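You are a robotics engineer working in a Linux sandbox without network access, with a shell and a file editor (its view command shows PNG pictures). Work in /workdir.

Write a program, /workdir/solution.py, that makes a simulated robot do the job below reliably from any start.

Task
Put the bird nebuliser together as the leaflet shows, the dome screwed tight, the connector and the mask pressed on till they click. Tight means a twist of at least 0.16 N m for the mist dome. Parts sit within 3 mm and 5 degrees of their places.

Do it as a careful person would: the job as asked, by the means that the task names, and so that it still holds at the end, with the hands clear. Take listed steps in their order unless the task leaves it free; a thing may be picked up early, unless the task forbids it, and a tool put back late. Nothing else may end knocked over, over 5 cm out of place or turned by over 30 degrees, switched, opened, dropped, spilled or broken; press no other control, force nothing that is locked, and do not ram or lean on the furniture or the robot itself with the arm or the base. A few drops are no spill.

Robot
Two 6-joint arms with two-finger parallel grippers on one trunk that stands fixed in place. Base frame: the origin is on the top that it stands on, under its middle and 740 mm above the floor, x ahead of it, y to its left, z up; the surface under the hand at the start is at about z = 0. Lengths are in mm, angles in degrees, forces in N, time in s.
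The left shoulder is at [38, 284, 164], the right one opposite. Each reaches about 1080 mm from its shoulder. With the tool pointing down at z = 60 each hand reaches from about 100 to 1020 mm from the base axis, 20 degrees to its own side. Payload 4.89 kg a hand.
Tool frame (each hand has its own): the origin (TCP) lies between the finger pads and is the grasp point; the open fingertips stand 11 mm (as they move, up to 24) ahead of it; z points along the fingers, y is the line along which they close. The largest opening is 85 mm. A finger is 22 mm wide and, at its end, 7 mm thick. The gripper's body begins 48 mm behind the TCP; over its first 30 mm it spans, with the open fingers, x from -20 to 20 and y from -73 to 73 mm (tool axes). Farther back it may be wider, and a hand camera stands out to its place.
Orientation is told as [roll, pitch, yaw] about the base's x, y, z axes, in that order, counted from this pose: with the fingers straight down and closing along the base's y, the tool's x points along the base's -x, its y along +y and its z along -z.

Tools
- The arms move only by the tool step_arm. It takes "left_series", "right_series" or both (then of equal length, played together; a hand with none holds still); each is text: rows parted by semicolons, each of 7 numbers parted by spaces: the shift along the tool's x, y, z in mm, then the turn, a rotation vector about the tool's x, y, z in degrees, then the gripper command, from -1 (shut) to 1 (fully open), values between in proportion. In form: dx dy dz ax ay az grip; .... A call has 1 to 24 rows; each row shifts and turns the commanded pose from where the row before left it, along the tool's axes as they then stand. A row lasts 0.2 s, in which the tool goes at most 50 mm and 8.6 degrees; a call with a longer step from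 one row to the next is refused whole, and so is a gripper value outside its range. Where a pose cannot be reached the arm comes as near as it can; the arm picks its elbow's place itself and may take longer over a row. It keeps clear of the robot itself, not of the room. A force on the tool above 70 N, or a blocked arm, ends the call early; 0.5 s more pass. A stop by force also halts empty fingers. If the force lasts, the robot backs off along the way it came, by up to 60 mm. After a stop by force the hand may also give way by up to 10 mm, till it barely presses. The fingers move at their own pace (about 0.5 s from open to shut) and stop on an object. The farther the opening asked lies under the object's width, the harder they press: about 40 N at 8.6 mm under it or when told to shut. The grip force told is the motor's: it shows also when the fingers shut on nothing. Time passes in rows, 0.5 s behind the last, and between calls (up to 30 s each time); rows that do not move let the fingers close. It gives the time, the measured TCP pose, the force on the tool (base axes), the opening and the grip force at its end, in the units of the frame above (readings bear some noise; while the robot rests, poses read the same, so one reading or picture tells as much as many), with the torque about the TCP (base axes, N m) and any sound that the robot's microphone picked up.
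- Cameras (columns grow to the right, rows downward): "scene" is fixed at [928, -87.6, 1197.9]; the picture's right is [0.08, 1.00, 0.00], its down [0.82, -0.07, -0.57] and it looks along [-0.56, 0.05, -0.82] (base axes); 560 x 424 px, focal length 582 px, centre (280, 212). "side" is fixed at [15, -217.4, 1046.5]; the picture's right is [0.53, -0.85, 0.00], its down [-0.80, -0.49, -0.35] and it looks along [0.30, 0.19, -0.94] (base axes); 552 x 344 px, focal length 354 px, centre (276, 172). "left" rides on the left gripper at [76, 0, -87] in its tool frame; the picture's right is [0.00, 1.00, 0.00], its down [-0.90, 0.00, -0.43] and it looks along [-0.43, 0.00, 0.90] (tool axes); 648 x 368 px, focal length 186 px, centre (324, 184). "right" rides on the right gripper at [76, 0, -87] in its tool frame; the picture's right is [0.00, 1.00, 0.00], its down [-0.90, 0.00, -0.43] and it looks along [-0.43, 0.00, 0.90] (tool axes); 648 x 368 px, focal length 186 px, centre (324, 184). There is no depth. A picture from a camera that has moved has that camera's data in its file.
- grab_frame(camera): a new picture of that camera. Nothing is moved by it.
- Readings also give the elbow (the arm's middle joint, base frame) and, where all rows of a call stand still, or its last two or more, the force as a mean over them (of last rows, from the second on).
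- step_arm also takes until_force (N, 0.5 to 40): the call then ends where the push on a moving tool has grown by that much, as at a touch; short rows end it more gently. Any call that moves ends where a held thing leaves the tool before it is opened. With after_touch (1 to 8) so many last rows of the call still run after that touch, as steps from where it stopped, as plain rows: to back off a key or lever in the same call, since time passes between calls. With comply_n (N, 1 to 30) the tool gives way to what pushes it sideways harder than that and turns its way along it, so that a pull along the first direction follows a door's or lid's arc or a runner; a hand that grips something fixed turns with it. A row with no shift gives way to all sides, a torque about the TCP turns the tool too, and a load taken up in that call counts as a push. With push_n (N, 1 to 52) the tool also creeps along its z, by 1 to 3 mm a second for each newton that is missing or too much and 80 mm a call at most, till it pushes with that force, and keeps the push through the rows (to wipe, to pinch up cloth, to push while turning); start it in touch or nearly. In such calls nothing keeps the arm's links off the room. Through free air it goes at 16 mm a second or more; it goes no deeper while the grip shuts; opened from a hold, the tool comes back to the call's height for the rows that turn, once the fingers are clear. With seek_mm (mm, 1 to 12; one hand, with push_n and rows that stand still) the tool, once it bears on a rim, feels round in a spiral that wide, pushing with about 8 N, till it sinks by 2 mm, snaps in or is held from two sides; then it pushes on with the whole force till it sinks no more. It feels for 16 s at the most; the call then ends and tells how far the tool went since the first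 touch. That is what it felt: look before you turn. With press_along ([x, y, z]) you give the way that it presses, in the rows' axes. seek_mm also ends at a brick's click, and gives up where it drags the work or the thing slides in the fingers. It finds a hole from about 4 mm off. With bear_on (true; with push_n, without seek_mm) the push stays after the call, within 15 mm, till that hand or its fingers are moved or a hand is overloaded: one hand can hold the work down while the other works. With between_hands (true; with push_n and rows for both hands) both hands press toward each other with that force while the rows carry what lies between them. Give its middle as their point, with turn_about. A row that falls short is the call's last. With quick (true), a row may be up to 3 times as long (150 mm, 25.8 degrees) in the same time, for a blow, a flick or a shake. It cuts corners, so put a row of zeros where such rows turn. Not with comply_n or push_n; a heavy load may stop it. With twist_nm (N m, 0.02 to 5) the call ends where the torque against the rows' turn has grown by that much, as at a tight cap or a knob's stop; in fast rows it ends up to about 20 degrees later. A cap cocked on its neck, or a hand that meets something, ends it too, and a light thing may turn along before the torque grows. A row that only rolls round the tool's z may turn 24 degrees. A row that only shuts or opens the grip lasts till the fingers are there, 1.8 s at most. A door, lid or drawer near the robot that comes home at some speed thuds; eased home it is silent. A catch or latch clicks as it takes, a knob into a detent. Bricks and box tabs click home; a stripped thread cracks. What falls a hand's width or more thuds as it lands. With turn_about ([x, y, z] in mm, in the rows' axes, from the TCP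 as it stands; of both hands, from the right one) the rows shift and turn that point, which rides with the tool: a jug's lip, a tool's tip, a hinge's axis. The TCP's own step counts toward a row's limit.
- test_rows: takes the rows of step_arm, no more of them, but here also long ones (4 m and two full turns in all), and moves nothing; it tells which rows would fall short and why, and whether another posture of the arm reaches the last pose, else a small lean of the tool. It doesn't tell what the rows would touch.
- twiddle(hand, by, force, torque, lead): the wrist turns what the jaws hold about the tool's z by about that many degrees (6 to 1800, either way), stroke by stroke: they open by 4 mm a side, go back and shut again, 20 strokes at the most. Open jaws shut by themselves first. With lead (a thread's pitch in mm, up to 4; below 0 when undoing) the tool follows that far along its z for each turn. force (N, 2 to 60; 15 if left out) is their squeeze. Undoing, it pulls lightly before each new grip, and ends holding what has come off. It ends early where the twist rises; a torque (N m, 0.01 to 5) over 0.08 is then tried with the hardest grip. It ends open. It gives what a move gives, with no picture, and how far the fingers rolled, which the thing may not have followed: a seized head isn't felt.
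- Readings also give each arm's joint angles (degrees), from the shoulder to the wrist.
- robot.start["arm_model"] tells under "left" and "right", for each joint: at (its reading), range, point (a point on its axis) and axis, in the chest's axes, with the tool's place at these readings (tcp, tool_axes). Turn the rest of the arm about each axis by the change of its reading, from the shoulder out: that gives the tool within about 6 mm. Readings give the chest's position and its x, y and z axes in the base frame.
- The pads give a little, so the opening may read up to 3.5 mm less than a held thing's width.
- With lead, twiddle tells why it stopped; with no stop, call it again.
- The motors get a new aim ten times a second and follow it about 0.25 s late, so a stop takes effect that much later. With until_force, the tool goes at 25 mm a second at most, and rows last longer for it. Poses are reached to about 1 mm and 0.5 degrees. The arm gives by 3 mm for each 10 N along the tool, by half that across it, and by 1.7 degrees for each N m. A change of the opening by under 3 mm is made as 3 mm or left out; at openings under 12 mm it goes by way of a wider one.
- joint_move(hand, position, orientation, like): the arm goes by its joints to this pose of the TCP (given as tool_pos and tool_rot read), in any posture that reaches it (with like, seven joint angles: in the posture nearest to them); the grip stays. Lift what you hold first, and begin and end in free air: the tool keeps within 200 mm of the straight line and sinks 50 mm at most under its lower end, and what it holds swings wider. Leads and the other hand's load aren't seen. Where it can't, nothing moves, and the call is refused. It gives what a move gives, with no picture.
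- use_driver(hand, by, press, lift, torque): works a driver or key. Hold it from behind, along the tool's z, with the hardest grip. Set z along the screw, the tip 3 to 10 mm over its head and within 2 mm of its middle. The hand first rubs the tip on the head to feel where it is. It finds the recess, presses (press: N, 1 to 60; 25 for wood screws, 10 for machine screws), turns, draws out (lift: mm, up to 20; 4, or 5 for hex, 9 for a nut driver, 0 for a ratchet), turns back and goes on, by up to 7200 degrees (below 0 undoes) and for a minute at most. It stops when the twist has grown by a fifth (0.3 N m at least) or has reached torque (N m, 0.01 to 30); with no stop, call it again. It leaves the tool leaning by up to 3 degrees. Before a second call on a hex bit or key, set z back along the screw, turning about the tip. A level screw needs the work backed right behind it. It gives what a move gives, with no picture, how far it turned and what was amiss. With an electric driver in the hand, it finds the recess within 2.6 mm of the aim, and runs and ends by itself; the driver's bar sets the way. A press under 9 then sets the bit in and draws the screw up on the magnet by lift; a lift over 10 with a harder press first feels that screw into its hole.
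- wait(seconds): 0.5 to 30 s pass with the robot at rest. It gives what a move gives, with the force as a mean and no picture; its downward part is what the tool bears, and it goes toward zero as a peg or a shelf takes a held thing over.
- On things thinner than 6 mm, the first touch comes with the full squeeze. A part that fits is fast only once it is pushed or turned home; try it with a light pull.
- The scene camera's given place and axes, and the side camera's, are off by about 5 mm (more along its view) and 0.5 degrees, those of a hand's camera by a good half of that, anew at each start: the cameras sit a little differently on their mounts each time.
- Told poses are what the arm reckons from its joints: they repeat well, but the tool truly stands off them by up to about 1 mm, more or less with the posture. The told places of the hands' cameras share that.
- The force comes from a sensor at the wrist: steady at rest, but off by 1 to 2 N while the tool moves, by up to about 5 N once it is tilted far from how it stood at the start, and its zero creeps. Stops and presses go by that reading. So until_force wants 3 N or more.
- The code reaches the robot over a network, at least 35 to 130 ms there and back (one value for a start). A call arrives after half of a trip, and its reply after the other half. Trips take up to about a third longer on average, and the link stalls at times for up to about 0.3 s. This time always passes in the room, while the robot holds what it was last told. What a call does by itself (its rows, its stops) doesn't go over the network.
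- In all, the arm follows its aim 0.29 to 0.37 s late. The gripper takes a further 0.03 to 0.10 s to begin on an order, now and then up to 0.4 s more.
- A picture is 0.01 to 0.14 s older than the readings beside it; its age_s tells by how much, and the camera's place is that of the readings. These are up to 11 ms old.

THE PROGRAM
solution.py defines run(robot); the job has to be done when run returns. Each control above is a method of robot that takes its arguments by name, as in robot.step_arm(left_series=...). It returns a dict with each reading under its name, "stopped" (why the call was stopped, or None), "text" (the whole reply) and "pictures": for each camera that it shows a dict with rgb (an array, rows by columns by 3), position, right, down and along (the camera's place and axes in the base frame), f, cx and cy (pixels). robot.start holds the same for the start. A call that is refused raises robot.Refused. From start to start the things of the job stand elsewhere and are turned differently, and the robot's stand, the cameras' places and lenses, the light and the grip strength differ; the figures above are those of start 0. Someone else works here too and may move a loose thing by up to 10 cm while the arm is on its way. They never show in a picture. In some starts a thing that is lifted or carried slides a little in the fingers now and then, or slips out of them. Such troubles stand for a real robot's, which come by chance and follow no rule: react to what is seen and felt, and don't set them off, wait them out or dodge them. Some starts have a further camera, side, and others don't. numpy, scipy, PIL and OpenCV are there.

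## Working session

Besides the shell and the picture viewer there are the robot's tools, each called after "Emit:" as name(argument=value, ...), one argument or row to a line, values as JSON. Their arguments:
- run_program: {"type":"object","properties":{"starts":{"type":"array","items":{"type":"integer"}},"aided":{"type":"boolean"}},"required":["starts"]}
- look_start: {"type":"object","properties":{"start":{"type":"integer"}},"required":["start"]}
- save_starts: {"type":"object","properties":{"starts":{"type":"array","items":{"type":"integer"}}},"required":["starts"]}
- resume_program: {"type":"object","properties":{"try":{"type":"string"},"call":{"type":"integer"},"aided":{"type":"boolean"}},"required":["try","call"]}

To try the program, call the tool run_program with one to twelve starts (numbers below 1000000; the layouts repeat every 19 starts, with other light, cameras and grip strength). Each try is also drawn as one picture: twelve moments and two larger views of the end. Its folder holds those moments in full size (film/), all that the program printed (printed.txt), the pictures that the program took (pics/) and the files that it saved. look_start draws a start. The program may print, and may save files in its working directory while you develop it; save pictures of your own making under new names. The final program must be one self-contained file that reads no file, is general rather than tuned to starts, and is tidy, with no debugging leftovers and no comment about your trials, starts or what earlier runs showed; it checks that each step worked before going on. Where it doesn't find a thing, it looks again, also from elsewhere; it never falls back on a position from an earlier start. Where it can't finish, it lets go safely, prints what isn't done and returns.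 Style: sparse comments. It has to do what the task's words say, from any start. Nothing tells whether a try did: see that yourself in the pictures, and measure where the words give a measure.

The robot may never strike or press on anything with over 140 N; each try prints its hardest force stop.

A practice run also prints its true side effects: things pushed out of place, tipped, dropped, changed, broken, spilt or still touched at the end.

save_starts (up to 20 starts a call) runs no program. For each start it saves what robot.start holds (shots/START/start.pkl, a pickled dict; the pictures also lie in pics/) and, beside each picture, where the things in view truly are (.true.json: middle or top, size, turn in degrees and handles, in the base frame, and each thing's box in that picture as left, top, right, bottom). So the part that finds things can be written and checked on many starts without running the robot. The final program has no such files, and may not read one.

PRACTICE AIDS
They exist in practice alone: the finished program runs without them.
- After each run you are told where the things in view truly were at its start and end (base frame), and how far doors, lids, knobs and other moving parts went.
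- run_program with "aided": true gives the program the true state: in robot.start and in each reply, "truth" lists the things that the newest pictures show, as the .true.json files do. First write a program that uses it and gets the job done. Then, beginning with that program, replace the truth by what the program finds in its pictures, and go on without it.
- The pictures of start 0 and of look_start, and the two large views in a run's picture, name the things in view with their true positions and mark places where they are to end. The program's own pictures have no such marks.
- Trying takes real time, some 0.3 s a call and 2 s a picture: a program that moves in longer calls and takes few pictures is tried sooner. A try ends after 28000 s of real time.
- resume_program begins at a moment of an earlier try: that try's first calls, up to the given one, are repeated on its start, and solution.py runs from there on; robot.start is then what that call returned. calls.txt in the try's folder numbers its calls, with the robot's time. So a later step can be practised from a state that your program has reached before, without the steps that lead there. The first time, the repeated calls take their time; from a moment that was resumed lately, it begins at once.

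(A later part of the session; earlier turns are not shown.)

```bash
cd /workdir; cat dev/p2_see.py
```

```text
# ---------------------------------------------------------------- seeing

def ramp(values, zero, one):
    return np.clip((values - zero) / (one - zero), 0, 1)


def corners(low, high):
    return np.array(list(itertools.product(*zip(low, high))), float)


def camera_pose(picture):
    u, _, vt = np.linalg.svd(np.array([picture["right"], picture["down"], picture["along"]], float).T)
    return Pose(np.array(picture["position"], float), u @ vt)


def nudge(x):
    """A small motion from a shift and a rotation vector in degrees."""
    return Pose(np.array(x[:3], float), Rotation.from_rotvec(x[3:6], degrees=True).as_matrix())


class View:
    """A hand camera's picture, balanced so that the table's grey is 1, and what hides the table in it."""
    CONTRAST = {"orange": (1, 0, -1), "green": (-0.5, 1, -0.5), "blue": (-1, 0, 1), "sky": (-2, 0, 2),
                "black": (-0.4, -0.4, -0.2)}

    def __init__(self, picture, mount, hand, body, scenery, grey):
        self.told = camera_pose(picture)
        self.camera = self.told @ mount
        self.f, self.centre = picture["f"], np.array([picture["cx"], picture["cy"]]) - 0.5
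        self.shape = picture["rgb"].shape[:2]
        self.fingers = self.cover(hand)
        spots = self.ground(np.moveaxis(np.indices(self.shape)[::-1], 0, -1), 25)
        table = ((spots[..., :2] > TABLE[0]) & (spots[..., :2] < TABLE[1])).all(-1)
        self.hidden = self.fingers | self.cover(body) | ~table
        self.case = self.cover(scenery)
        self.collar = np.zeros(self.shape, bool)
        rgb = picture["rgb"].astype(np.float32) + 3
        bare = ~self.hidden & ~self.case & (abs(spots[..., :2] - [320, 0]) < [370, 560]).all(-1)
        self.grey = np.median(rgb[bare], axis=0) if grey is None or bare.sum() > 8000 else grey
        self.rgb = rgb / self.grey
        self.stains, self.evidences = {}, {}

    def project(self, points):
        q = (points - self.camera.p) @ self.camera.R
        return q[..., :2] / np.maximum(q[..., 2:], 1e-3) * self.f + self.centre

    def faces(self, point):
        near = (point - self.camera.p) @ self.camera.axis < 65
        return not near and (abs(self.project(point) - self.centre) < self.centre + 10).all()

    def ground(self, uv, level):
        """Where the rays of these pixels come down to the level."""
        rays = np.concatenate([(uv - self.centre) / self.f, np.ones_like(uv[..., :1])], -1) @ self.camera.R.T
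        return self.camera.p + rays * (self.camera.p[2] - level) / np.maximum(-rays[..., 2:], 1e-3)

    def cover(self, bodies):
        """The pixels that convex bodies, each given by its points, take up."""
        image = np.zeros(self.shape, np.uint8)
        for points in bodies:
            depth = (points - self.camera.p) @ self.camera.axis - 8
            ahead, a, b = points[depth > 0], depth[depth > 0, None, None], depth[depth <= 0, None]
            cuts = ahead[:, None] + (points[depth <= 0] - ahead[:, None]) * a / (a - b)
            if len(ahead):
                uv = self.project(np.concatenate([ahead, cuts.reshape(-1, 3)]))
                cv2.fillConvexPoly(image, cv2.convexHull(np.round(uv).astype(np.int32)), 1)
        return cv2.dilate(image, np.ones((3, 3))) > 0

    @staticmethod
    def sample(image, uv, order=1, beyond=0.0):
        return ndimage.map_coordinates(image, [uv[..., 1], uv[..., 0]], order=order, cval=beyond)

    def stain(self, tint):
        """How much each pixel shows of a colour, from 0 to 1."""
        if not self.stains:
            rgb = cv2.GaussianBlur(self.rgb, (0, 0), 0.6)
            (r, g, b), light = np.moveaxis(np.log(rgb), -1, 0), rgb.mean(-1)
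            plain = ramp(np.ptp([r, g, b], axis=0), 0.45, 0.25)
            blue = ramp(b - g, 0.16, 0.3) * ramp(b - r, 0.3, 0.5)
            pale = ramp(b - r, 0.07, 0.15) * ramp(g - r, 0.5, 0.35) * ramp(light, 0.55, 0.7)
            self.stains = {"orange": ramp(r - b, 0.5, 0.95), "green": ramp(g - np.maximum(r, b), 0.12, 0.32),
                           "blue": blue, "sky": (np.maximum(pale, blue) + blue) / 2,
                           "black": ramp(light, 0.66, 0.5) * plain, "white": ramp(light, 1.12, 1.3) * plain,
                           "teal": ramp(np.minimum(g, b) - r, 0.03, 0.2) * (1 - blue)}
        return self.stains[tint]

    def evidence(self, tint):
        """The stain where it can be a loose part's, and where its absence tells something."""
        if tint not in self.evidences:
            free = ~(self.hidden | self.collar & (tint == "blue"))
            stain = self.stain(tint) * free
            self.evidences[tint] = np.float32(stain), np.float32(free & (~self.case | (stain > 0.3)))
        return self.evidences[tint]

    def edges(self, tint, uv, normals, reach):
        """The nearest clear fall of a colour along each normal, and whether there is one."""
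        steps = np.arange(-reach - 2.5, reach + 2.6, 0.25)
        image = self.rgb @ np.float32(self.CONTRAST[tint])
        spots, along = uv[:, None] + steps[:, None] * normals[:, None], normals[:, None, ::-1] * [1, -1]
        profiles = np.mean([self.sample(image, spots + aside * along) for aside in (-1.2, 0, 1.2)], axis=0)
        falls = -4 * ndimage.gaussian_filter1d(profiles, 2.6, axis=1, order=1, mode="nearest")
        before, here, after = falls[:, 9:-11], falls[:, 10:-10], falls[:, 11:-9]
        peaks = here * (here >= before) * (here > after) * (1 - 0.5 * (steps[10:-10] / reach) ** 2)
        best = np.arange(len(uv)), peaks.argmax(1)
        bend = np.minimum(before[best] - 2 * here[best] + after[best], -1e-9)
        offsets = steps[10:-10][best[1]] + 0.25 * np.clip((before[best] - after[best]) / (2 * bend), -1, 1)
        return uv + offsets[:, None] * normals, peaks[best] > 0.035

    def open_at(self, uv, hidden):
        inside = (abs(uv - self.centre) < self.centre - 5).all(-1)
        return inside & (self.sample(hidden.view(np.uint8), uv, 0) == 0)


def best_place(views, marks, low, high, step):
    """The pose on the table, out of a box of (x, y, yaw), at which the marks show their colours best."""
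    step, shares = np.array(step, float), sum(weight for _, _, weight in marks if weight > 0)
    for blur in (2.5, 1.3, 0.8):
        grid = np.stack(np.meshgrid(*map(np.arange, low, high + step / 2, step)), -1).reshape(-1, 3)
        cos, sin = np.cos(np.radians(grid[:, 2])), np.sin(np.radians(grid[:, 2]))
        score = np.zeros(len(grid))
        for view in views:
            images = {tint: cv2.GaussianBlur(view.stain(tint) * ~view.fingers, (0, 0), blur) for _, tint, _ in marks}
            for (x, y, z), tint, weight in marks:
                points = np.stack([grid[:, 0] + cos * x - sin * y, grid[:, 1] + sin * x + cos * y, z + 0 * cos], 1)
                score += weight * view.sample(images[tint], view.project(points))
        best = grid[score.argmax()]
        low, high, step = best - 1.4 * step, best + 1.4 * step, 0.35 * step
    return Pose(best * [1, 1, 0], spin(Z, best[2])), score.max() / shares


def find_leaflet(views):
    drawings = {"orange": ((15, 261), (50, 205)), "green": ((-86, 260), (-51, 205)),
                "blue": ((116, 128), (-60, 90), (143, 97)), "black": ((-162, 75), (-162, 59), (-59, 119))}
    marks = [(side * Y + up * SHEET_UP, tint, 0.4 if tint == "black" else 1)
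             for tint, spots in drawings.items() for side, up in spots]
    pose, score = best_place(views, marks, (250, -400, -45), (650, 400, 45), (10, 10, 5))
    return pose if score > 0.5 else None


def find_compressor(views):
    (x0, y0, _), (x1, y1, _) = CASE
    rim = [(x, y) for x in np.linspace(-1, 1, 4) for y in np.linspace(-1, 1, 5) if max(abs(x), abs(y)) == 1]
    marks = [((x * ((x1 - x0) / 2 + out), (y0 + y1) / 2 + y * ((y1 - y0) / 2 + out), DECK), "white", weight)
             for out, weight in ((-8, 1), (10, -0.7)) for x, y in rim]
    marks += [(27 * way + DECK * Z, "teal", 1) for way in RING[::5]]
    pose, score = best_place(views, marks, (100, -400, -180), (600, 400, 165), (12, 12, 15))
    return pose if score > 0.4 else None


def deck_edges(sides):
    """Points on the outlines of the deck's ring and vents, each with the way out of the dark."""
    edges = [(28.9 * way, way) for way in RING]
    for x in 0.15 + 6.4 * (np.arange(12) - 5.5):
        edges += [(x * X + (73 + 15.8 * s) * Y, s * Y) for s in (-1, 1)]
        edges += [((x + 1.4 * s) * X + y * Y, s * X) for s in (-1, 1) for y in (63, 83) if sides]
    points, ways = map(np.array, zip(*edges))
    return points + DECK * Z, ways


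def calibrate(views, mount, compressor):
    """Fits the camera's true mounting and the compressor's pose to views of the deck; also tells the misfit."""
    def poses(x):
        return mount @ nudge(x), compressor @ nudge([*x[6:9], 0, 0, x[9]])

    def misses(x):
        camera, base = poses(x)
        rows = []
        for view, points, targets, normals in pairs:
            view.camera = view.told @ camera
            rows.append(((view.project(base @ points) - targets) * normals).sum(1) + x[10])
        return np.concatenate(rows + [0.3 * x / [3, 3, 4, 0.3, 0.3, 0.3, 20, 20, 0.4, 5, 0.5]])

    x = np.zeros(11)
    for reach in (10, 7, 4, 2, 2):
        (points, ways), (camera, base), pairs = deck_edges(reach < 3), poses(x), []
        for view in views:
            view.camera = view.told @ camera
            eye, inner = base.inv() @ view.camera.p, points - 2.5 * ways
            past_neck = inner + (eye - inner) * (CUP.mouth - DECK) / (eye[2] - DECK)
            uv = view.project(base @ points)
            along = unit(view.project(base @ (points + np.cross(ways, Z))) - uv)
            normals = along[:, ::-1] * [1, -1]
            normals *= np.sign(((view.project(base @ (points + ways)) - uv) * normals).sum(1))[:, None]
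            targets, found = view.edges("black", uv, normals, reach)
            found &= view.open_at(uv, view.fingers) & (np.hypot(*past_neck.T[:2]) > NECK_RADIUS)
            pairs.append((view, points[found], targets[found], normals[found]))
        fit = least_squares(misses, x, loss="cauchy", f_scale=0.12 * reach)
        x = fit.x
    return *poses(x), np.mean(abs(fit.fun[:-11]) < 0.5) if len(fit.fun) > 60 * len(views) else 0.0


def patches(part, pose, view):
    """The part's convex patches from far to near: outline in its own frame, the same in pixels, tone."""
    eye = pose.inv() @ view.camera.p
    bands = sorted(zip(part.bands, part.tones), key=lambda b: -max(b[0][0][1] - eye[2], eye[2] - b[0][-1][1]))
    layers = [(np.concatenate([r * RING + h * Z for r, h in band]), tone) for band, tone in bands]
    if part.window:
        radius, outer, inner, tone = part.window
        rims = np.concatenate([radius * RING + h * Z for h in (outer, inner)])
        through = eye + (rims - eye) * (outer + inner - rims[:, 2:] - eye[2]) / (rims[:, 2:] - eye[2] + 1e-9)
        rims = rims[np.hypot(through[:, 0], through[:, 1]) < radius + 0.01]
        if (eye[2] - outer) * (outer - part.length / 2) > 0 and len(rims) > 2:
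            layers.append((rims, tone))
    found = []
    for points, tone in layers:
        uv = view.project(pose @ points)
        hull = cv2.convexHull(uv.astype(np.float32), returnPoints=False)[:, 0]
        found.append((points[hull], uv[hull], tone))
    return found


FINE = 4


def paint(layers, margin):
    """The patches' tones, at FINE times the picture's resolution, and the pixel where the painting starts."""
    uv = np.clip(np.concatenate([uv for _, uv, _ in layers]), -200, 900)
    origin = np.floor(uv.min(0)).astype(int) - margin
    image = np.zeros((np.ceil(uv.max(0)).astype(int) + margin + 1 - origin)[::-1] * FINE, np.float32)
    for _, uv, tone in layers:
        cv2.fillConvexPoly(image, np.round((uv - origin + 0.5) * FINE - 0.5).clip(-9999, 9999).astype(np.int32), tone)
    return image, origin


def outline(part, pose, view):
    """Points, in the part's frame, where its tone steps in the picture, and the way down each step."""
    layers = patches(part, pose, view)
    points, normals = [], []
    for corners3, uv, _ in layers:
        for i in range(len(uv)):
            run = uv[i] - uv[i - 1]
            count = math.ceil(min(np.linalg.norm(run), 200) / 4)
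            points += [corners3[i - 1] + (k + 0.5) / count * (corners3[i] - corners3[i - 1]) for k in range(count)]
            normals += [unit(run[::-1] * [1, -1])] * count
    points, normals = np.array(points), np.array(normals)
    image, origin = paint(layers, 3)
    fine = (view.project(pose @ points) - origin + 0.5) * FINE - 0.5
    step = view.sample(image, fine - 2 * normals, 0) - view.sample(image, fine + 2 * normals, 0)
    return points[step != 0], (normals * np.sign(step)[:, None])[step != 0]


def refine(part, views, place, spreads, reaches=(5, 3, 2, 2), floor=-math.inf):
    """Fits the outline of the part at place(x) to the pictures; also tells the share of it that is found."""
    def gaps(x):
        # The last unknown is how much the blur eats into the outline.
        pose = place(x[:-1])
        return np.concatenate([((view.project(pose @ points) - targets) * normals).sum(1)
                               for view, points, targets, normals in pairs]) - 0.2 - x[-1]

    def misses(x):
        # Neighbouring points err alike, so a picture counts as some twenty measurements.
        gap, scale = gaps(x), 0.25 * reach
        weight = 2.5 * math.sqrt(20 * len(pairs) / max(count, 20 * len(pairs)))
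        return np.concatenate([weight * scale * np.sign(gap) * np.sqrt(np.log1p((gap / scale) ** 2)),
                               x / [*spreads, 0.2]])

    x, share = np.zeros(len(spreads) + 1), 0.0
    for reach in reaches:
        pose, pairs, count = place(x[:-1]), [], 0
        for view in views:
            if view.faces(part.middle(pose)):
                points, normals = outline(part, pose, view)
                uv = view.project(pose @ points)
                targets, found = view.edges(part.tint, uv, normals, reach)
                shown = view.open_at(uv, view.fingers) & ((pose @ points)[:, 2] > floor)
                found &= shown
                count += shown.sum()
                pairs.append((view, points[found], targets[found], normals[found]))
        if count < 15:
            return pose, 0.0
        x = least_squares(misses, x, ftol=1e-4).x
        share = (abs(gaps(x)) < 1).sum() / count
    return place(x[:-1]), share


def likeness(part, pose, view, slack=0.0):
    """How well the picture shows the part, the share of it in sight, and the shift in pixels that helps most."""
    if not view.faces(part.middle(pose)):
        return 0.0, 0.0, np.zeros(2)
    layers = patches(part, pose, view)
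    size = np.ptp(np.concatenate([uv for _, uv, _ in layers]), axis=0).max()
    rim, play = math.ceil(0.14 * size), math.ceil(slack * size)
    image, origin = paint(layers, rim)
    model = cv2.resize(image, None, fx=1 / FINE, fy=1 / FINE, interpolation=cv2.INTER_AREA)
    around = np.float32(cv2.distanceTransform(np.uint8(model == 0), cv2.DIST_L2, 3) <= rim)
    stain, known = (cv2.warpAffine(layer, np.float32(np.c_[np.eye(2), play - origin]),
                                   tuple(np.add(model.shape[::-1], 2 * play).tolist()), flags=cv2.INTER_NEAREST)
                    for layer in view.evidence(part.tint))
    both, drawn, seen = (cv2.matchTemplate(a, b, cv2.TM_CCORR)
                         for a, b in ((stain, model), (known, model ** 2), (stain ** 2, around)))
    whole = (model ** 2).sum() + 1
    scores = 2 * both / (drawn + seen + 0.3 * (whole - drawn) + 3)
    best = np.unravel_index(scores.argmax(), scores.shape)
    return float(scores[best]), float(drawn[best] / whole), np.array(best)[::-1] - play


def agreement(part, pose, views, slack=0.0):
    scores, shares = np.array([likeness(part, pose, view, slack)[:2] for view in views]).T
    return scores @ shares / max(shares.sum(), 0.5)


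def blobs(part, view):
    """The middles of the stains that are of about the part's size."""
    _, _, stats, centres = cv2.connectedComponentsWithStats(np.uint8(view.evidence(part.tint)[0] > 0.35))
    areas = stats[1:, cv2.CC_STAT_AREA]
    depths = (view.ground(centres[1:], 25) - view.camera.p) @ view.camera.axis
    shares = areas * (depths / view.f) ** 2 / (2 * part.radius * part.length)
    return centres[1:][(shares > 0.06) & (shares < 6) & (areas > 12)]


def sightings(part, view, compressor):
    """Resting poses of the part that the picture may show, as (likeness, pose)."""
    focus = np.mean([h for band, tone in zip(part.bands, part.tones) if tone for _, h in band]) * Z
    case = block(compressor, *CASE)
    for uv in blobs(part, view):
        on_deck = case(view.ground(uv, DECK + 15) * [1, 1, 0]) < 1
        for level, lean in itertools.product((0, DECK)[:1 + on_deck], part.rests):
            for yaw in range(0, 360 if lean % 180 else 1, 20):
                pose = part.resting(Z, spin(heading(yaw), lean) @ Z, level)
                height = (pose @ focus)[2]
                pose = pose.shifted(view.ground(uv, height) - pose @ focus)
                score, _, shift = likeness(part, pose, view, 0.3)
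                pose = pose.shifted(view.ground(uv + shift, height) - pose @ focus)
                if score > 0.45 and (case(part.middle(pose) * [1, 1, 0]) < 3) == (level > 0):
                    yield score, pose


def slid_on_table(part, pose):
    middle = part.middle(pose)
    return lambda x: pose.turned(spin(Z, x[2]), middle).shifted([x[0], x[1], 0])


def settle(part, pose, views):
    """The resting pose, near this one, that fits the pictures' edges best, and how good it is."""
    pose, share = refine(part, views, slid_on_table(part, pose), (20, 20, 30))
    return agreement(part, pose, views) * (0.6 + 0.4 * share), pose


def identify(part, views, compressor):
    """The resting pose of the part that explains the pictures best, as (score, pose)."""
    guesses = [(agreement(part, pose, views, 0.08), pose) for view in views
               for _, pose in sightings(part, view, compressor)]
    tried, best = [], (0.0, None)
    for score, pose in sorted(guesses, key=lambda guess: -guess[0]):
        alike = [angle(pose.axis, other.axis) for other in tried if abs(pose.axis[2] - other.axis[2]) < 0.1
                 and np.linalg.norm(part.middle(pose) - part.middle(other)) < 20]
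        if score > max(0.45, best[0] - 0.1) and len(alike) < 3 and min(alike, default=90) > 35:
            tried.append(pose)
            score, pose = settle(part, pose, views)
            best = max(best, (score + 0.01 * pose.axis[2], pose), key=lambda option: option[0])
    return best


def in_hand(part, held, view):
    """The pose in the tool's frame of a part last known at this one, and the share of its outline found."""
    def fit(start, spreads, reaches):
        pose, share = refine(part, [view], lambda x: view.tool @ start.turned(spin(Y, x[3]), 12 * Z).shifted(x[:3]),
                             spreads, reaches)
        return view.tool.inv() @ pose, share

    same, slid = fit(held, (0.7, 0.7, 0.7, 1), (3, 2, 2)), fit(held, (6, 0.7, 6, 10), (12, 8, 5, 3, 2, 2))
    return slid if slid[1] > same[1] + 0.12 else same
```

```bash
cd /workdir; cat dev/p4_rig.py dev/p5_plan.py
```

```text
# ---------------------------------------------------------------- moving

PARKED = {hand: pointing_down([400, 520 * SIDE[hand], 380]) for hand in HANDS}


class Rig:
    """The robot's controls in base-frame poses, with paths kept clear of the known solids."""

    def __init__(self, robot, room):
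        self.robot, self.room, self.state = robot, room, robot.start
        self.arms = {hand: Arm(robot.start, hand) for hand in HANDS}
        self.asked = {hand: 85.0 for hand in HANDS}
        self.load = {hand: np.zeros((0, 3)) for hand in HANDS}
        self.aim = {hand: self.pose(hand) for hand in HANDS}
        self.clicks = self.setbacks = 0
        self.random = np.random.default_rng(0)

    def call(self, control, **arguments):
        try:
            self.state = getattr(self.robot, control)(**arguments)
        except self.robot.Refused as refusal:
            raise Trouble(f"{control} was refused: {refusal}")
        self.clicks += any(sound in str(self.state.get("heard")) for sound in ("snap", "click"))
        return self.state

    def whim(self):
        """A chance term for choices, so that what failed is not repeated in just the same way."""
        return self.random.normal(0, min(self.setbacks, 4) * 0.6)

    def pose(self, hand):
        turn = Rotation.from_euler("xyz", self.state[hand + "_tool_rot"], degrees=True)
        return Pose(np.array(self.state[hand + "_tool_pos"], float), turn.as_matrix() @ DOWN)

    def joints(self, hand):
        return self.arms[hand].joints(self.pose(hand), limited=False)

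    def opening(self, hand):
        return self.state[hand + "_grip_width"]

    def points(self, hand):
        return np.concatenate([hand_points(self.opening(hand)), self.load[hand]])

    def rest_of_robot(self, hand, parked=True):
        arm = self.arms[OTHER[hand]]
        tool = PARKED[OTHER[hand]] if parked else self.pose(OTHER[hand])
        links = arm.chain(arm.joints(tool) if parked else self.joints(OTHER[hand]))[2]
        return (MAST + [rod(a[0], b[0], r + 42) for a, b, r in links]
                + [block(tool, (-60, -80, -130), (105, 80, 40))])

    def rows(self, hand, poses):
        rows, at = [], self.aim[hand]
        for pose in poses:
            step = at.inv() @ pose
            turn = Rotation.from_matrix(step.R).as_rotvec(degrees=True)
            rows.append([*step.p, *turn, self.asked[hand] / 42.5 - 1])
            at = pose
        return rows

    @staticmethod
    def series(hand, rows):
        return {hand + "_series": ";".join(" ".join(f"{v:.3f}" for v in row) for row in rows)}

    def play(self, hand, poses, **options):
        """Runs through the poses, and tells whether a touch that was felt for ended it."""
        for first in range(0, len(poses), 24):
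            batch = poses[first:first + 24]
            reply = self.call("step_arm", **self.series(hand, self.rows(hand, batch)), **options)
            stop, at = reply["stopped"], self.pose(hand)
            miss = max(np.linalg.norm(at.p - batch[-1].p), at.angle_to(batch[-1]))
            # The arm follows its aim in steps of a millimetre, so the aim is reckoned, not read.
            self.aim[hand] = at if stop or miss > 2 or "push_n" in options else batch[-1].toward(at, 0.25)
            if stop and ("was asked" in stop or "seek_mm" in options and "blocked" not in stop):
                return True
            if stop or miss > 5 and "push_n" not in options:
                raise Trouble(stop.partition(";")[0] if stop else f"the {hand} hand fell short")
        return False

    def in_reach(self, hand, poses):
        sparse = poses[::-math.ceil(len(poses) / 24)][::-1]
        try:
            reply = self.robot.test_rows(**self.series(hand, self.rows(hand, sparse)))
        except self.robot.Refused:
            return False
        return "every row is in reach" in reply["text"]

    def straight(self, hand, goal, step):
        at = self.aim[hand]
        count = max(1, math.ceil(max(np.linalg.norm(goal.p - at.p) / step, at.angle_to(goal) / 6)))
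        return [at.toward(goal, (i + 1) / count) for i in range(count)]

    def slide(self, hand, goal, step=25, **options):
        return self.play(hand, self.straight(hand, goal, step), **options)

    def hold_still(self, hand, rows=2, **options):
        return self.play(hand, [self.aim[hand]] * rows, **options)

    def set_fingers(self, hand, opening):
        self.asked[hand] = float(np.clip(opening, 0, 85))
        self.hold_still(hand, 1)
        return self.opening(hand)

    def sweep(self, hand, stations, step, turn):
        """Joint angles along straight joint-space legs, no two of them more than a step apart."""
        qs = []
        for a, b in zip(stations, stations[1:]):
            p, R, _ = self.arms[hand].chain(np.linspace(a, b, 13))
            turns = Rotation.from_matrix(R[:-1].transpose(0, 2, 1) @ R[1:]).magnitude()
            need = max(np.linalg.norm(np.diff(p, axis=0), axis=1).max() / step, np.degrees(turns.max()) / turn)
            qs += list(np.linspace(a, b, max(1, math.ceil(12 * need)) + 1)[1:])
        return np.array(qs)

    def path(self, hand, stations, step):
        return [Pose(p, R) for p, R in zip(*self.arms[hand].chain(self.sweep(hand, stations, step, 8))[:2])]

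    def detours(self, hand, start, goal):
        """Lists of joint angles to pass through, the plainest first."""
        arm = self.arms[hand]
        a, b = (Pose(p[0], R[0]) for p, R, _ in map(arm.chain, (start, goal)))
        yield []
        top = max(a.p[2], b.p[2])
        for height in (top, top + 50, top + 110, top + 200, 400):
            vias = [arm.joints(end.shifted(max(height - end.p[2], 0) * Z)) for end in (a, b)]
            yield [q for q in vias if q is not None]
        random = self.random
        for _ in range(150):
            vias = []
            for end, q in ((a, start), (b, goal)):
                back = random.uniform(0, 160) * unit(random.normal(0, 0.5, 3) + Z - end.axis)
                vias.append(arm.joints(end.shifted(back)))
            p, R, _ = arm.chain(start + random.uniform() * (goal - start))
            free = random.uniform([180, -300, 200], [450, 300, 480])
            if random.uniform() < 0.7:
                vias.insert(1, arm.joints(Pose(p[0] + random.uniform() * (free - p[0]), R[0])))
            yield [q for q in vias if q is not None]

    def routes(self, hand, start, goal, points, step):
        """Lists of poses that lead from the joint angles to the goal with room to spare."""
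        arm = self.arms[hand]
        end = arm.joints(goal)
        if end is None:
            return
        solids = self.rest_of_robot(hand, parked=False) + self.room.solids()
        tight, ends = clearance(arm, [start, end], points, solids), arm.chain([start, end])[0]
        for vias in self.detours(hand, start, end):
            stations = [start, *vias, end]
            qs = self.sweep(hand, stations, 16, 7)
            away = np.linalg.norm(arm.chain(qs)[0][:, None] - ends, axis=-1)
            needed = np.minimum((tight - 3 + 0.1 * away).min(1), 22)
            if all((clearance(arm, qs[some], points, solids) >= needed[some]).all()
                   for some in (slice(0, None, 5), slice(None))):
                yield self.path(hand, stations, step)

    def travel(self, hand, goal):
        """Goes to the goal if there is a clear way, and tells whether there was."""
        step = 30 if len(self.load[hand]) else 45
        for poses in itertools.islice(self.routes(hand, self.joints(hand), goal, self.points(hand), step), 5):
            if self.in_reach(hand, poses):
                self.play(hand, poses)
                return True
        return False

    def park(self, hand):
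        if np.linalg.norm(self.pose(hand).p - PARKED[hand].p) > 10 and not self.travel(hand, PARKED[hand]):
            raise Trouble(f"the {hand} hand has no clear way back")

# ---------------------------------------------------------------- choosing grips

@dataclass
class Room:
    """What is known of the table: the compressor, the leaflet and the parts."""
    unit: Pose = None
    leaflet: Pose = None
    loose: dict = field(default_factory=dict)
    fitted: dict = field(default_factory=dict)

    def solids(self, without=None):
        solids = [block(ORIGIN, (690, -700, 0), (900, 700, 120))]
        solids.append(stand(self.leaflet) if self.leaflet else block(ORIGIN, (330, -500, 0), (800, 500, 268)))
        if self.unit:
            solids += [block(self.unit, *CASE), drum(self.unit, NECK_RADIUS, 0, CUP.mouth),
                       block(self.unit, (-12, -75, 0), (12, 126, 6))]
        for part, pose in {**self.loose, **self.fitted}.items():
            if part is not without:
                solids += drums(part, pose)
        return solids

    def top(self):
        """The level of the highest thing on the compressor."""
        return max([CUP.mouth] + [pose.p[2] + part.length for part, pose in self.fitted.items()])


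def drums(part, pose, wider_than=0):
    return [drum(pose, max(band)[0], band[0][1], band[-1][1]) for band in part.bands if 2 * max(band)[0] > wider_than]


SLACK = 16
BACK_OFF = 55


@dataclass
class Move:
    """A way to take a part and to put it down again, on its seat or in the open."""
    grasp: Pose
    width: float
    slack: float = SLACK
    score: float = 0.0
    hand: str = None
    release: Pose = None
    seats: bool = False


def grip_at(part, pose, point, y, tilt, width, slack, bite):
    """The move that shuts the fingers along y on this point, reaching past it as far as what lies below allows."""
    z = spin(y, tilt) @ unit(np.cross(y, np.cross(y, Z)))
    x = np.cross(y, z)
    corner = 11 * abs(x[2]) + ((width + slack) / 2 + 7) * abs(y[2])
    bite = min(bite, (point[2] - part.lowest(pose) - 3.5 - corner) / -z[2])
    tool = Pose(point - (tip_reach(width) - bite) * z, np.stack([x, y, z], 1))
    # The hand's camera should see the part from the side, to tell how it sits in the fingers.
    sight = angle(tool @ [76, 0, -87] - part.middle(pose), pose.axis)
    score = -angle(z, -Z) ** 2 / 450 - max(abs(sight - 90) - 56, 0) / 2
    return Move(tool, width, slack, score) if bite >= 2 else None


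def grasps(part, pose, grips, tilts, cramped=False):
    """Moves that take the part across its axis; in a cramped place also askew, off-centre or by its ends."""
    standing, slack = abs(pose.axis[2]) > 0.95, SLACK / 2 if cramped else SLACK
    if standing:
        lines = [unit(np.cross(pose.axis, heading(a))) for a in range(0, 360, 15)]
    else:
        rolls = (0, -12, 12, -25, 25) if cramped else (0,)
        lines = [s * spin(pose.axis, roll) @ unit(np.cross(Z, pose.axis)) for s in (1, -1) for roll in rolls]
    for width, low, high in grips:
        fingers, wider, bite = hand_points(width), drums(part, pose, width + 2), min((high - low) / 3, 12)
        for y, tilt in itertools.product(lines, tilts):
            cos = -spin(y, tilt) @ unit(np.cross(y, np.cross(y, Z))) @ pose.axis
            inset = bite * abs(cos) + 11 * math.sqrt(max(1 - cos * cos, 0))
            levels = [low + inset if cos > 0.45 else high - inset if cos < -0.45 else (low + high) / 2]
            for level in levels + [max(low - 2, 0), min(high + 2, part.length)] * (cramped and not standing):
                move = grip_at(part, pose, pose @ (level * Z), y, tilt, width, slack, bite)
                if move and all(solid(move.grasp @ fingers).min() > 0.5 for solid in wider):
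                    yield replace(move, score=move.score - abs(level - levels[0]) / 8 - 8 * abs(y[2]))
    if cramped and abs(pose.axis[2]) < 0.1 and part.radius < 20:
        for s, tilt in itertools.product((1, -1), tilts):
            move = grip_at(part, pose, part.middle(pose), s * pose.axis, tilt, part.length, slack, 12)
            yield from [move] if move else []


class Planner:
    def __init__(self, rig, room):
        self.rig, self.room = rig, room

    def gaps(self, hand, tools, opening, solids):
        """For each pose, the gap left as the hand opens or shuts there, backs off or lifts."""
        arm, gaps, stations = self.rig.arms[hand], np.full(len(tools), -99.0), {}
        for i, tool in enumerate(tools):
            qs = [arm.joints(tool.shifted(BACK_OFF * way)) for way in (0, -tool.axis / 2, -tool.axis, Z)]
            if tool.axis[2] < -0.42 and all(q is not None for q in qs):
                stations[i] = qs
        if stations:
            found = clearance(arm, np.concatenate(list(stations.values())), hand_points(min(opening, 85)), solids, -8)
            gaps[list(stations)] = found.reshape(-1, 4).min(1)
        return gaps

    def strain(self, hand, tool):
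        q = self.rig.arms[hand].joints(tool)
        return abs(q[5]) / 60 + abs(q[4] - 90) / 30 + abs(q[2] - 110) / 30 + self.rig.whim()

    def roomiest(self, hand, tools, width, solids):
        """The best of these poses to let go at, as (score, pose)."""
        return max([(min(gap, 30) / 3 - self.strain(hand, tool), tool)
                    for gap, tool in zip(self.gaps(hand, tools, width + SLACK, solids), tools) if gap > 1],
                   key=lambda option: option[0], default=(0.0, None))

    def seating(self, hand, part, held, width):
        tools = [Pose(self.room.unit.p + part.seat * Z, spin(Z, a)) @ held.inv() for a in range(0, 360, 15)]
        solids = [lambda p, solid=solid: solid(p) + 6 for solid in self.room.solids(part)]
        return self.roomiest(hand, tools, width, self.rig.rest_of_robot(hand) + solids)

    def landing(self, hand, part, held, width, spot, awkward=lambda pose: False):
        """The best pose to set the held part down at the spot, as upright as the grip allows."""
        solids = self.rig.rest_of_robot(hand) + self.room.solids(part)
        level = math.degrees(math.atan2(held.axis[0], -held.axis[2]))
        leans = (0, 10, 25)[:2 + (part.length < 2 * part.radius)] + part.rests[1:]
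        for lean in leans if abs(held.axis[1]) < 0.5 else (90,):
            tools = []
            pitches = {level + lean, level - lean} if abs(held.axis[1]) < 0.5 else (0,)
            for yaw, pitch in itertools.product(range(0, 360, 30), pitches):
                tool = pointing_down(0 * Z, yaw, pitch)
                goal = part.resting(spot, (tool @ held).axis)
                if tool.axis[2] < -0.42 and not (lean > 45 and awkward(goal)):
                    tool = tool.shifted(goal.p - (tool @ held).p)
                    tools.append(tool.shifted(max(2 - (tool @ hand_points(width))[:, 2].min(), 0) * Z))
            score, tool = self.roomiest(hand, tools, width, solids)
            if tool:
                return score - lean / 8, tool
        return 0.0, None

    def clear(self, part, moves):
        """Those of the moves that a hand has room for."""
        found = []
        for hand, opening in itertools.product(HANDS, {move.width + move.slack for move in moves}):
            some = [move for move in moves if move.width + move.slack == opening]
            solids = self.rig.rest_of_robot(hand) + self.room.solids(part)
            nearby = np.linalg.norm(self.rig.pose(hand).p - some[0].grasp.p) < 250
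            for move, gap in zip(some, self.gaps(hand, [move.grasp for move in some], opening, solids)):
                if gap > move.slack / 5:
                    score = move.score + min(gap, 14) + 2 * nearby - self.strain(hand, move.grasp)
                    found.append(replace(move, hand=hand, score=score))
        return found

    def completed(self, moves, pose, find_release):
        """The best of the moves for which there is a place to let go, the best first."""
        releases, complete = {}, []
        for move in sorted(moves, key=lambda move: -move.score):
            held = move.grasp.inv() @ pose
            key = move.hand, move.width, *np.round(50 * held.axis), *np.round(held.p / 2)
            if key not in releases and len(complete) < 40:
                releases[key] = find_release(move.hand, held, move.width)
            score, release = releases.get(key, (0.0, None))
            if release:
                tilt = angle(release.axis, -Z)
                complete.append(replace(move, release=release, score=move.score + score - tilt ** 2 / 450 - 2 * (tilt > 3)))
        return sorted(complete, key=lambda move: -move.score)[:10]

    def direct(self, part, pose):
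        """Moves that take the part straight to its seat."""
        tilts = (0, -12, 12, -25, 25) if abs(pose.axis[2]) > 0.95 else range(-60, 61, 5)
        moves = [replace(move, seats=True) for move in grasps(part, pose, part.grips[:1], tilts)
                 if angle(move.grasp.axis, -pose.axis) <= 61]
        return self.completed(self.clear(part, moves), pose,
                              lambda hand, held, width: self.seating(hand, part, held, width))

    def free_spots(self, part, near):
        grid = np.array([(x, y, 30.0) for x in range(140, 480, 20) for y in range(-400, 401, 20)])
        bases = [rod(b * [1, 1, 0], b, 150) for b in (arm.base * arm.flip for arm in self.rig.arms.values())]
        free = np.min([solid(grid) for solid in self.room.solids(part) + MAST + bases], axis=0)
        score = np.minimum(free, 120) - 0.1 * np.linalg.norm(grid - near, axis=1)
        spots = []
        for i in np.argsort(-score):
            if free[i] > part.length / 2 + 20 and all(np.linalg.norm(grid[i] - s) > 90 for s in spots):
                spots.append(grid[i])
        return spots[:4]

    def staged(self, part, pose, cramped):
        """Moves that set the part down in the open, and more nearly upright where they can."""
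        def awkward(goal):
            key = tuple(np.round(np.append(goal.p, 20 * goal.axis)))
            if key not in known:
                known[key] = not self.clear(part, [move for move in grasps(part, goal, part.grips[:1], (-45, 45))
                                                   if angle(move.grasp.axis, -goal.axis) < angle(goal.axis, Z) - 40])
            return known[key]

        tilts = (0, -20, 20, -45, 45) if abs(pose.axis[2]) > 0.95 or cramped else range(-55, 56, 10)
        moves, known = self.clear(part, list(grasps(part, pose, part.grips, tilts, cramped))), {}
        for spot in self.free_spots(part, pose.p):
            yield from self.completed(moves, pose,
                                      lambda hand, held, width: self.landing(hand, part, held, width, spot, awkward))

    def moves(self, part, pose):
        yield from self.direct(part, pose)
        for cramped in (False, True):
            yield from self.staged(part, pose, cramped)
```

```bash
cd /workdir; cat dev/p6_eyes.py dev/p7_job.py
```

```text
# ---------------------------------------------------------------- looking

BALL = unit(corners((-1, -1, -1), (1, 1, 1)).tolist() + [s * e for e in np.eye(3) for s in (1, -1)])
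STATIONS = ((380, 200, 380, -15), (290, 200, 400, 10), (400, 470, 380, 0), (520, 300, 420, -5), (230, 170, 330, 25))


class Eyes:
    """Takes the hands' pictures and keeps the room up to date with them."""

    def __init__(self, rig, room):
        self.rig, self.room = rig, room
        self.lens = {hand: rig.pose(hand).inv() @ camera_pose(rig.state["pictures"][hand]) for hand in HANDS}
        self.mount = {hand: ORIGIN for hand in HANDS}
        self.grey = {hand: None for hand in HANDS}

    def view(self, hand, picture):
        rig, room = self.rig, self.room
        tool = camera_pose(picture) @ self.lens[hand].inv()
        boxes = [((-20, -38, -104), (20, 38, -57))] + hand_boxes(rig.opening(hand))[4:]
        body = [corners((-52, -52, 0), (52, 52, 85)), corners((-112, -33, 80), (79, 33, 106)),
                np.concatenate([end + 26 * BALL for end in ([0, 0, 100], [-225, 0, 1100])]),
                rig.pose(OTHER[hand]) @ corners((-55, -75, -130), (100, 75, 25))]
        for side in HANDS:
            links = rig.arms[side].chain(rig.joints(side))[2][:5 if side == hand else 8]
            body += [np.concatenate([a + 1.2 * r * BALL, b + 1.2 * r * BALL]) for a, b, r in links]
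        if room.leaflet:
            body.append(room.leaflet @ np.array([(x, y, z) for x, z in ((-3, 0), (150, 272), (198, 0))
                                                 for y in (-214, 214)]))
        scenery = [pose @ part.points() for part, pose in room.fitted.items()]
        if room.unit:
            scenery += [room.unit @ corners(*CASE), room.unit @ np.concatenate([26 * RING + h * Z for h in (50, 66)])]
        view = View(picture, self.mount[hand], [tool @ corners(*box) for box in boxes], body, scenery, self.grey[hand])
        view.tool, self.grey[hand] = tool, view.grey
        return view

    def look(self, hand):
        self.rig.call("wait", seconds=0.5)
        return self.view(hand, self.rig.robot.grab_frame(camera=hand)["pictures"][hand])

    def overlook(self):
        """Pairs of pictures from high above the table, from one station after another."""
        for x, y, z, pitch in STATIONS:
            hands = sorted(HANDS, key=lambda hand: SIDE[hand] * self.rig.pose(hand).p[1])
            yield [self.look(hand) for hand in hands
                   if self.rig.travel(hand, pointing_down([x, SIDE[hand] * y, z], 0, pitch))]

    def viewpoints(self, hand, target, distance, pitches, earlier, part):
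        """Tool poses that show the target ahead of the fingers, unlike the earlier ones; the best first."""
        arm, lens, start = self.rig.arms[hand], self.lens[hand], self.rig.joints(hand)
        solids, points = self.rig.rest_of_robot(hand) + self.room.solids(part), hand_points(85)
        ray, found = lens.R @ unit([0, -0.24, 1]), []
        for yaw, pitch, far in itertools.product(range(0, 360, 30), pitches, (1, 1.3, 1.7)):
            R = pointing_down(Z, yaw, pitch).R
            tool = Pose(target - R @ (far * distance * ray + lens.p), R)
            q = arm.joints(tool)
            if q is None or (tool @ points)[:, 2].min() < 85 or clearance(arm, q, points, solids + self.room.solids()) < 22:
                continue
            sight = np.linspace(tool @ lens.p, target + 18 * RING[::9], 30)[:-2]
            clear = np.min([solid(sight).min(0) for solid in solids], axis=0) > 0
            turns = [tool.angle_to(other) for other in earlier]
            found.append((6 * clear.mean() + min(turns + [75]) / 15 - 4 * far - pitches.index(pitch) / 2
                          - abs(q - start).max() / 80 - abs(q[5]) / 120 + self.rig.whim() / 3, tool))
        return [tool for _, tool in sorted(found, key=lambda option: -option[0])]

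    def inspect(self, hand, target, distance, pitches, part=None, views=()):
        """One more close picture of the target, from a new side."""
        self.rig.park(OTHER[hand])
        if self.rig.asked[hand] < 85:
            self.rig.set_fingers(hand, 85)
        for tool in self.viewpoints(hand, target, distance, pitches, [view.tool for view in views], part)[:8]:
            if self.rig.travel(hand, tool):
                return self.look(hand)
        raise Trouble(f"the {hand} hand finds no place to look from")

    def review(self, views, sure):
        """Notes where the pictures show loose parts, and tells which ones they show."""
        seen = []
        for part in PARTS:
            if part not in self.room.fitted:
                dome = self.room.fitted.get(DOME) or self.room.loose.get(DOME)
                for view in views if part is CONNECTOR and dome else ():
                    view.collar = view.cover([dome @ np.concatenate([32 * RING + h * Z for h in (-3, 19)])])
                score, pose = identify(part, views, self.room.unit)
                if score > sure:
                    self.room.loose[part] = pose
                    seen.append(part)
        return seen

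    def find_furniture(self):
        views = []
        for pair in self.overlook():
            views += pair
            if len(views) > 2:
                self.room.leaflet, self.room.unit = find_leaflet(views), find_compressor(views)
                if self.room.leaflet and self.room.unit:
                    return
        raise Trouble("the compressor or the leaflet is not to be seen")

    def find_neck(self, hand):
        """Calibrates the hand's camera on the deck, and tells where this arm has the compressor."""
        views = []
        for pitches in [(0, 15, -15), (0, 15, -15), (-25, 30, 0), (30, -25, 0)] * 2:
            views.append(self.inspect(hand, self.room.unit @ [0, 28, DECK], 160, pitches, views=views[-3:]))
            if len(views) >= 4:
                mount, compressor, share = calibrate(views, ORIGIN, self.room.unit)
                if share > 0.8:
                    self.mount[hand], self.room.unit = mount, compressor
                    return compressor.p
        raise Trouble(f"the {hand} camera does not make out the compressor")

    def search(self):
        """Looks over the whole table until every part is accounted for."""
        views = []
        for pair in self.overlook():
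            views += pair
            if len(views) > 2:
                self.review(views[-4:], 0.55)
                if all(part in self.room.loose or part in self.room.fitted for part in PARTS):
                    return

    def locate(self, part):
        """The loose part's pose, from close by."""
        for _ in range(4):
            if part not in self.room.loose:
                self.search()
            if part not in self.room.loose:
                break
            target, views = part.middle(self.room.loose[part]), []
            hand = min(HANDS, key=lambda h: np.linalg.norm(self.rig.pose(h).p - target) / 4 - SIDE[h] * target[1])
            for _ in range(2):
                views.append(self.inspect(hand, target, 190, (-22, 40, 10), part, views))
            del self.room.loose[part]
            if part in self.review(views, 0.7) and np.linalg.norm(part.middle(self.room.loose[part]) - target) < 50:
                return self.room.loose[part]
        raise Trouble(f"the {part.name} is not to be seen")

# ---------------------------------------------------------------- the job

@dataclass
class Hold:
    hand: str
    part: Part
    pose: Pose      # of the part, in the tool's frame
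    width: float


class Job:
    def __init__(self, robot):
        self.room = Room()
        self.rig = Rig(robot, self.room)
        self.eyes = Eyes(self.rig, self.room)
        self.planner = Planner(self.rig, self.room)
        self.neck = {}
        self.hold = None
        self.done = []

    def prepare(self):
        for hand in HANDS:
            at = self.rig.pose(hand)
            self.rig.slide(hand, at.shifted(max(390 - at.p[2], 0) * Z), step=45)
        self.eyes.find_furniture()
        for hand in HANDS:
            self.neck[hand] = self.eyes.find_neck(hand)
        self.eyes.search()

    def keep(self, hold):
        self.hold = hold
        self.rig.load[hold.hand] = hold.pose @ hold.part.points()

    def level(self):
        """How high the bottom of the held part is."""
        return (self.rig.pose(self.hold.hand) @ self.hold.pose).p[2] - self.neck[self.hold.hand][2]

    def gripping(self):
        return -5 < self.rig.opening(self.hold.hand) - self.hold.width < 3

    def reach_for(self, part, pose):
        """Brings a hand to just short of a grip on the part."""
        rig = self.rig
        for move in self.planner.moves(part, pose):
            rig.park(OTHER[move.hand])
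            rig.asked[move.hand] = min(move.width + move.slack, 85)
            if (rig.travel(move.hand, move.grasp.shifted(-BACK_OFF * move.grasp.axis))
                    and rig.in_reach(move.hand, [move.grasp, move.grasp.shifted(BACK_OFF * Z)])):
                return move
        raise Trouble(f"no hand can get at the {part.name}")

    def follow(self, part, hand, grasp):
        """Looks at the part once more, and moves the grip with it if it is still about there."""
        before = self.room.loose[part]
        view = self.eyes.look(hand)
        pose, share = refine(part, [view], slid_on_table(part, before), (1, 1, 1.5), (4, 2, 2))
        if share < 0.45:
            del self.room.loose[part]
            self.eyes.review([view], 0.7)
            raise Trouble(f"the {part.name} is not where it was")
        self.room.loose[part] = pose
        return grasp.turned(swing(before.axis, pose.axis), before.p).shifted(pose.p - before.p)

    def take(self, part):
        rig = self.rig
        move = self.reach_for(part, self.eyes.locate(part))
        hand = move.hand
        try:
            grasp = self.follow(part, hand, move.grasp)
            rig.slide(hand, grasp.shifted(-45 * grasp.axis))
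            if rig.slide(hand, grasp, step=5, until_force=6):
                raise Trouble(f"the fingers met something on their way to the {part.name}")
            grasp = self.follow(part, hand, grasp)
            if np.linalg.norm(grasp.p - rig.pose(hand).p) > 1.5:
                rig.slide(hand, grasp)
        except Trouble:
            self.back_off(hand)
            raise
        rig.set_fingers(hand, 0)
        held = rig.pose(hand).inv() @ self.room.loose[part]
        # The pads centre the part between them and square it up.
        middle = part.middle(held)
        square = held.axis * ([1, 0, 1] if abs(held.axis[1]) < 0.5 else Y)
        held = held.turned(swing(held.axis, square), middle).shifted(-middle[1] * Y)
        self.keep(Hold(hand, part, held, move.width))
        if not self.gripping():
            self.let_go()
            raise Trouble(f"the fingers missed the {part.name}")
        del self.room.loose[part]
        rig.slide(hand, rig.pose(hand).shifted(BACK_OFF * Z), step=15)
        self.check()
        return move

    def check(self):
        if not self.gripping():
            raise Trouble(f"the {self.hold.part.name} has left its grip")

    def carry(self, goal):
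        if not self.rig.travel(self.hold.hand, goal):
            raise Trouble(f"no clear way with the {self.hold.part.name}")
        self.check()

    def look_at_hold(self):
        """Measures where the part now sits in the fingers, and tells how far its bottom has moved."""
        hold, view = self.hold, self.eyes.look(self.hold.hand)
        self.check()
        pose, share = in_hand(hold.part, hold.pose, view)
        if share < 0.5:
            raise Trouble(f"the {hold.part.name} is not to be made out in the fingers")
        self.keep(replace(hold, pose=pose))
        return np.linalg.norm(pose.p - hold.pose.p)

    def back_off(self, hand):
        at = self.rig.pose(hand)
        for _ in range(2):
            with contextlib.suppress(Trouble):
                return self.rig.slide(hand, at.shifted(-BACK_OFF * at.axis), step=12)

    def let_go(self):
        hand = self.hold.hand
        self.rig.set_fingers(hand, max(self.hold.width, self.rig.opening(hand)) + SLACK)
        self.hold, self.rig.load[hand] = None, np.zeros((0, 3))
        self.back_off(hand)

    def set_down(self, release=None):
        """Puts the held part on a free spot of the table."""
        rig, hold = self.rig, self.hold
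        spots = self.planner.free_spots(hold.part, rig.pose(hold.hand).p)
        releases = (self.planner.landing(hold.hand, hold.part, hold.pose, hold.width, spot)[1] for spot in spots)
        for release in itertools.chain([release], releases):
            if release and rig.travel(hold.hand, release.shifted(35 * Z)) and rig.in_reach(hold.hand, [release]):
                self.check()
                rig.slide(hold.hand, release.shifted(-4 * Z), step=4, until_force=5)
                self.room.loose[hold.part] = rig.pose(hold.hand) @ hold.pose
                return self.let_go()
        raise Trouble(f"no place to put the {hold.part.name} down")

    def over_seat(self, tool, level):
        """This tool pose, changed just so much that the held part stands on the neck's axis at the level."""
        part = tool @ self.hold.pose
        return tool.turned(swing(part.axis, Z), part.p).shifted(self.neck[self.hold.hand] + level * Z - part.p)

    def line_up(self, release):
        rig, hand, part = self.rig, self.hold.hand, self.hold.part
        hover = self.room.top() + 16
        for _ in range(4):
            self.carry(self.over_seat(release, hover))
            moved = self.look_at_hold()
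            release = self.over_seat(release, part.seat)
            if moved < 3 and rig.in_reach(hand, [release]):
                rig.slide(hand, self.over_seat(release, hover - 8), step=8)
                return release
            release = self.planner.seating(hand, part, self.hold.pose, self.hold.width)[1]
            if not release:
                break
        raise Trouble(f"the {part.name} has shifted in the fingers")

    def press(self, force, **options):
        hand = self.hold.hand
        down = (self.rig.pose(hand).R.T @ -Z).tolist()
        self.rig.hold_still(hand, 3, push_n=force, press_along=down, **options)

    def insert(self, release):
        """Lowers the held part into or onto what takes it, feeling for the way in, and lets it go."""
        rig, hand, part = self.rig, self.hold.hand, self.hold.part
        inside = (part.start + part.mouth) / 2
        for _ in range(3):
            release = self.line_up(release)
            for force in (5, 8):
                if self.level() > part.start + 1.5:
                    rig.slide(hand, release.shifted(-3 * Z), step=3, until_force=force)
                    self.check()
            if self.level() > inside:
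                self.press(12, seek_mm=4)
                self.check()
            if self.level() <= inside:
                self.room.fitted[part] = upright(self.room.unit.p + self.level() * Z)
                return self.let_go()
            rig.slide(hand, rig.pose(hand).shifted((self.room.top() + 16 - self.level()) * Z), step=8)
        raise Trouble(f"the {part.name} does not go in")

    def from_above(self, hand, level, width, turns=(0,)):
        """Brings the hand, pointing down, to just over this level on the neck's axis."""
        self.rig.park(OTHER[hand])
        solids, found = self.rig.rest_of_robot(hand) + replace(self.room, fitted={}).solids(), []
        for yaw in range(0, 360, 30):
            tools = [pointing_down(self.neck[hand] + level * Z, yaw + turn) for turn in turns]
            gap = self.planner.gaps(hand, tools, width + SLACK, solids).min()
            if gap > 3:
                found.append((max(self.planner.strain(hand, tool) for tool in tools) - min(gap, 15), yaw, tools[0]))
        for _, _, tool in sorted(found)[:4]:
            if self.rig.travel(hand, tool.shifted(max(self.room.top() + 45 - level, 20) * Z)):
                return tool
        raise Trouble("no way to come at the neck from above")

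    def screw(self, hand):
        rig = self.rig
        rig.asked[hand] = 75
        tool = self.from_above(hand, self.room.fitted[DOME].p[2] + 37, 59, range(0, -201, -50))
        if rig.slide(hand, tool, step=5, until_force=8):
            self.back_off(hand)
            raise Trouble("the fingers met the dome")
        tight = 0
        for _ in range(6):
            reply = rig.call("twiddle", hand=hand, by=1440, force=20, torque=0.35, lead=3)
            rig.aim[hand], rig.asked[hand] = rig.pose(hand), 75
            tight = tight + 1 if "torque asked" in str(reply["stopped"]) else 0
            if tight == 2:
                break
            wound_back = tool.shifted((rig.pose(hand).p[2] - tool.p[2]) * Z)
            rig.play(hand, rig.path(hand, [rig.joints(hand), rig.arms[hand].joints(wound_back, limited=False)], 20))
        self.back_off(hand)
        self.room.fitted[DOME] = upright(self.room.unit.p + DOME.seat * Z)
        if tight < 2:
            raise Trouble("the dome does not come tight")

    def click_home(self, hand, part, clicks):
        """Presses on the part's top with the fingertips, harder each time, until it has clicked."""
        rig = self.rig
        opening = rig.asked[hand] = 32 if part is MASK else 0
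        tool = self.from_above(hand, part.seat + part.length + tip_reach(opening), opening)
        rig.slide(hand, tool.shifted(12 * Z))
        rig.slide(hand, tool.shifted(-3 * Z), step=2, until_force=6)
        for force in (14, 22, 30, 38, 45, 52, 52):
            if rig.clicks > clicks:
                break
            rig.hold_still(hand, 3, push_n=force)
        self.back_off(hand)
        if rig.clicks == clicks:
            raise Trouble(f"the {part.name} does not click")
        self.room.fitted[part] = upright(self.room.unit.p + part.seat * Z)

    def sits(self, hand, part, view, level):
        """Whether the picture shows the part upright on the neck's axis at about this level."""
        seat = upright(self.neck[hand] + level * Z)
        pose, share = refine(part, [view], lambda x: seat @ nudge([*x, 0]), (0.7, 0.7, 4, 2, 2), floor=part.mouth - 1 if part is not DOME else 61)
        return share > 0.45 and np.linalg.norm(part.middle(pose) - part.middle(seat)) < 3.5 and angle(pose.axis, Z) < 5

    def mount(self, part):
        move = self.take(part)
        hand, clicks = move.hand, self.rig.clicks
        if not move.seats:
            self.set_down(move.release)
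            return False
        self.insert(move.release)
        if part is DOME:
            self.screw(hand)
        elif part in (CONNECTOR, MASK):
            self.click_home(hand, part, clicks)
        view = self.eyes.look(hand) if part in (CUP, BAFFLE) else \
            self.eyes.inspect(hand, part.middle(self.room.fitted[part]), 170, (-30, -15, 45))
        if not self.sits(hand, part, view, part.seat):
            del self.room.fitted[part]
            raise Trouble(f"the {part.name} does not sit right")
        return True

    def recover(self):
        if self.hold and self.gripping():
            self.set_down()
        elif self.hold:
            self.let_go()

    def assemble(self):
        self.prepare()
        for part in PARTS:
            for _ in range(10):
                try:
                    self.recover()
                    if self.mount(part):
                        self.done.append(part)
                        self.rig.setbacks = 0
                        print(f"The {part.name} is in place.")
                        break
                except Trouble as trouble:
                    print(f"Trying again: {trouble}.")
                    self.rig.setbacks += 1
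            else:
                raise Trouble(f"the {part.name} could not be fitted")


def run(robot):
    job = Job(robot)
    try:
        job.assemble()
    except Trouble as trouble:
        print(f"Stopped: {trouble}.")
        print("Not done:", ", ".join(part.name for part in PARTS if part not in job.done))
    for step in (job.recover, lambda: job.rig.park("left"), lambda: job.rig.park("right")):
        try:
            step()
        except Trouble as trouble:
            print(f"Not done: {trouble}.")
```

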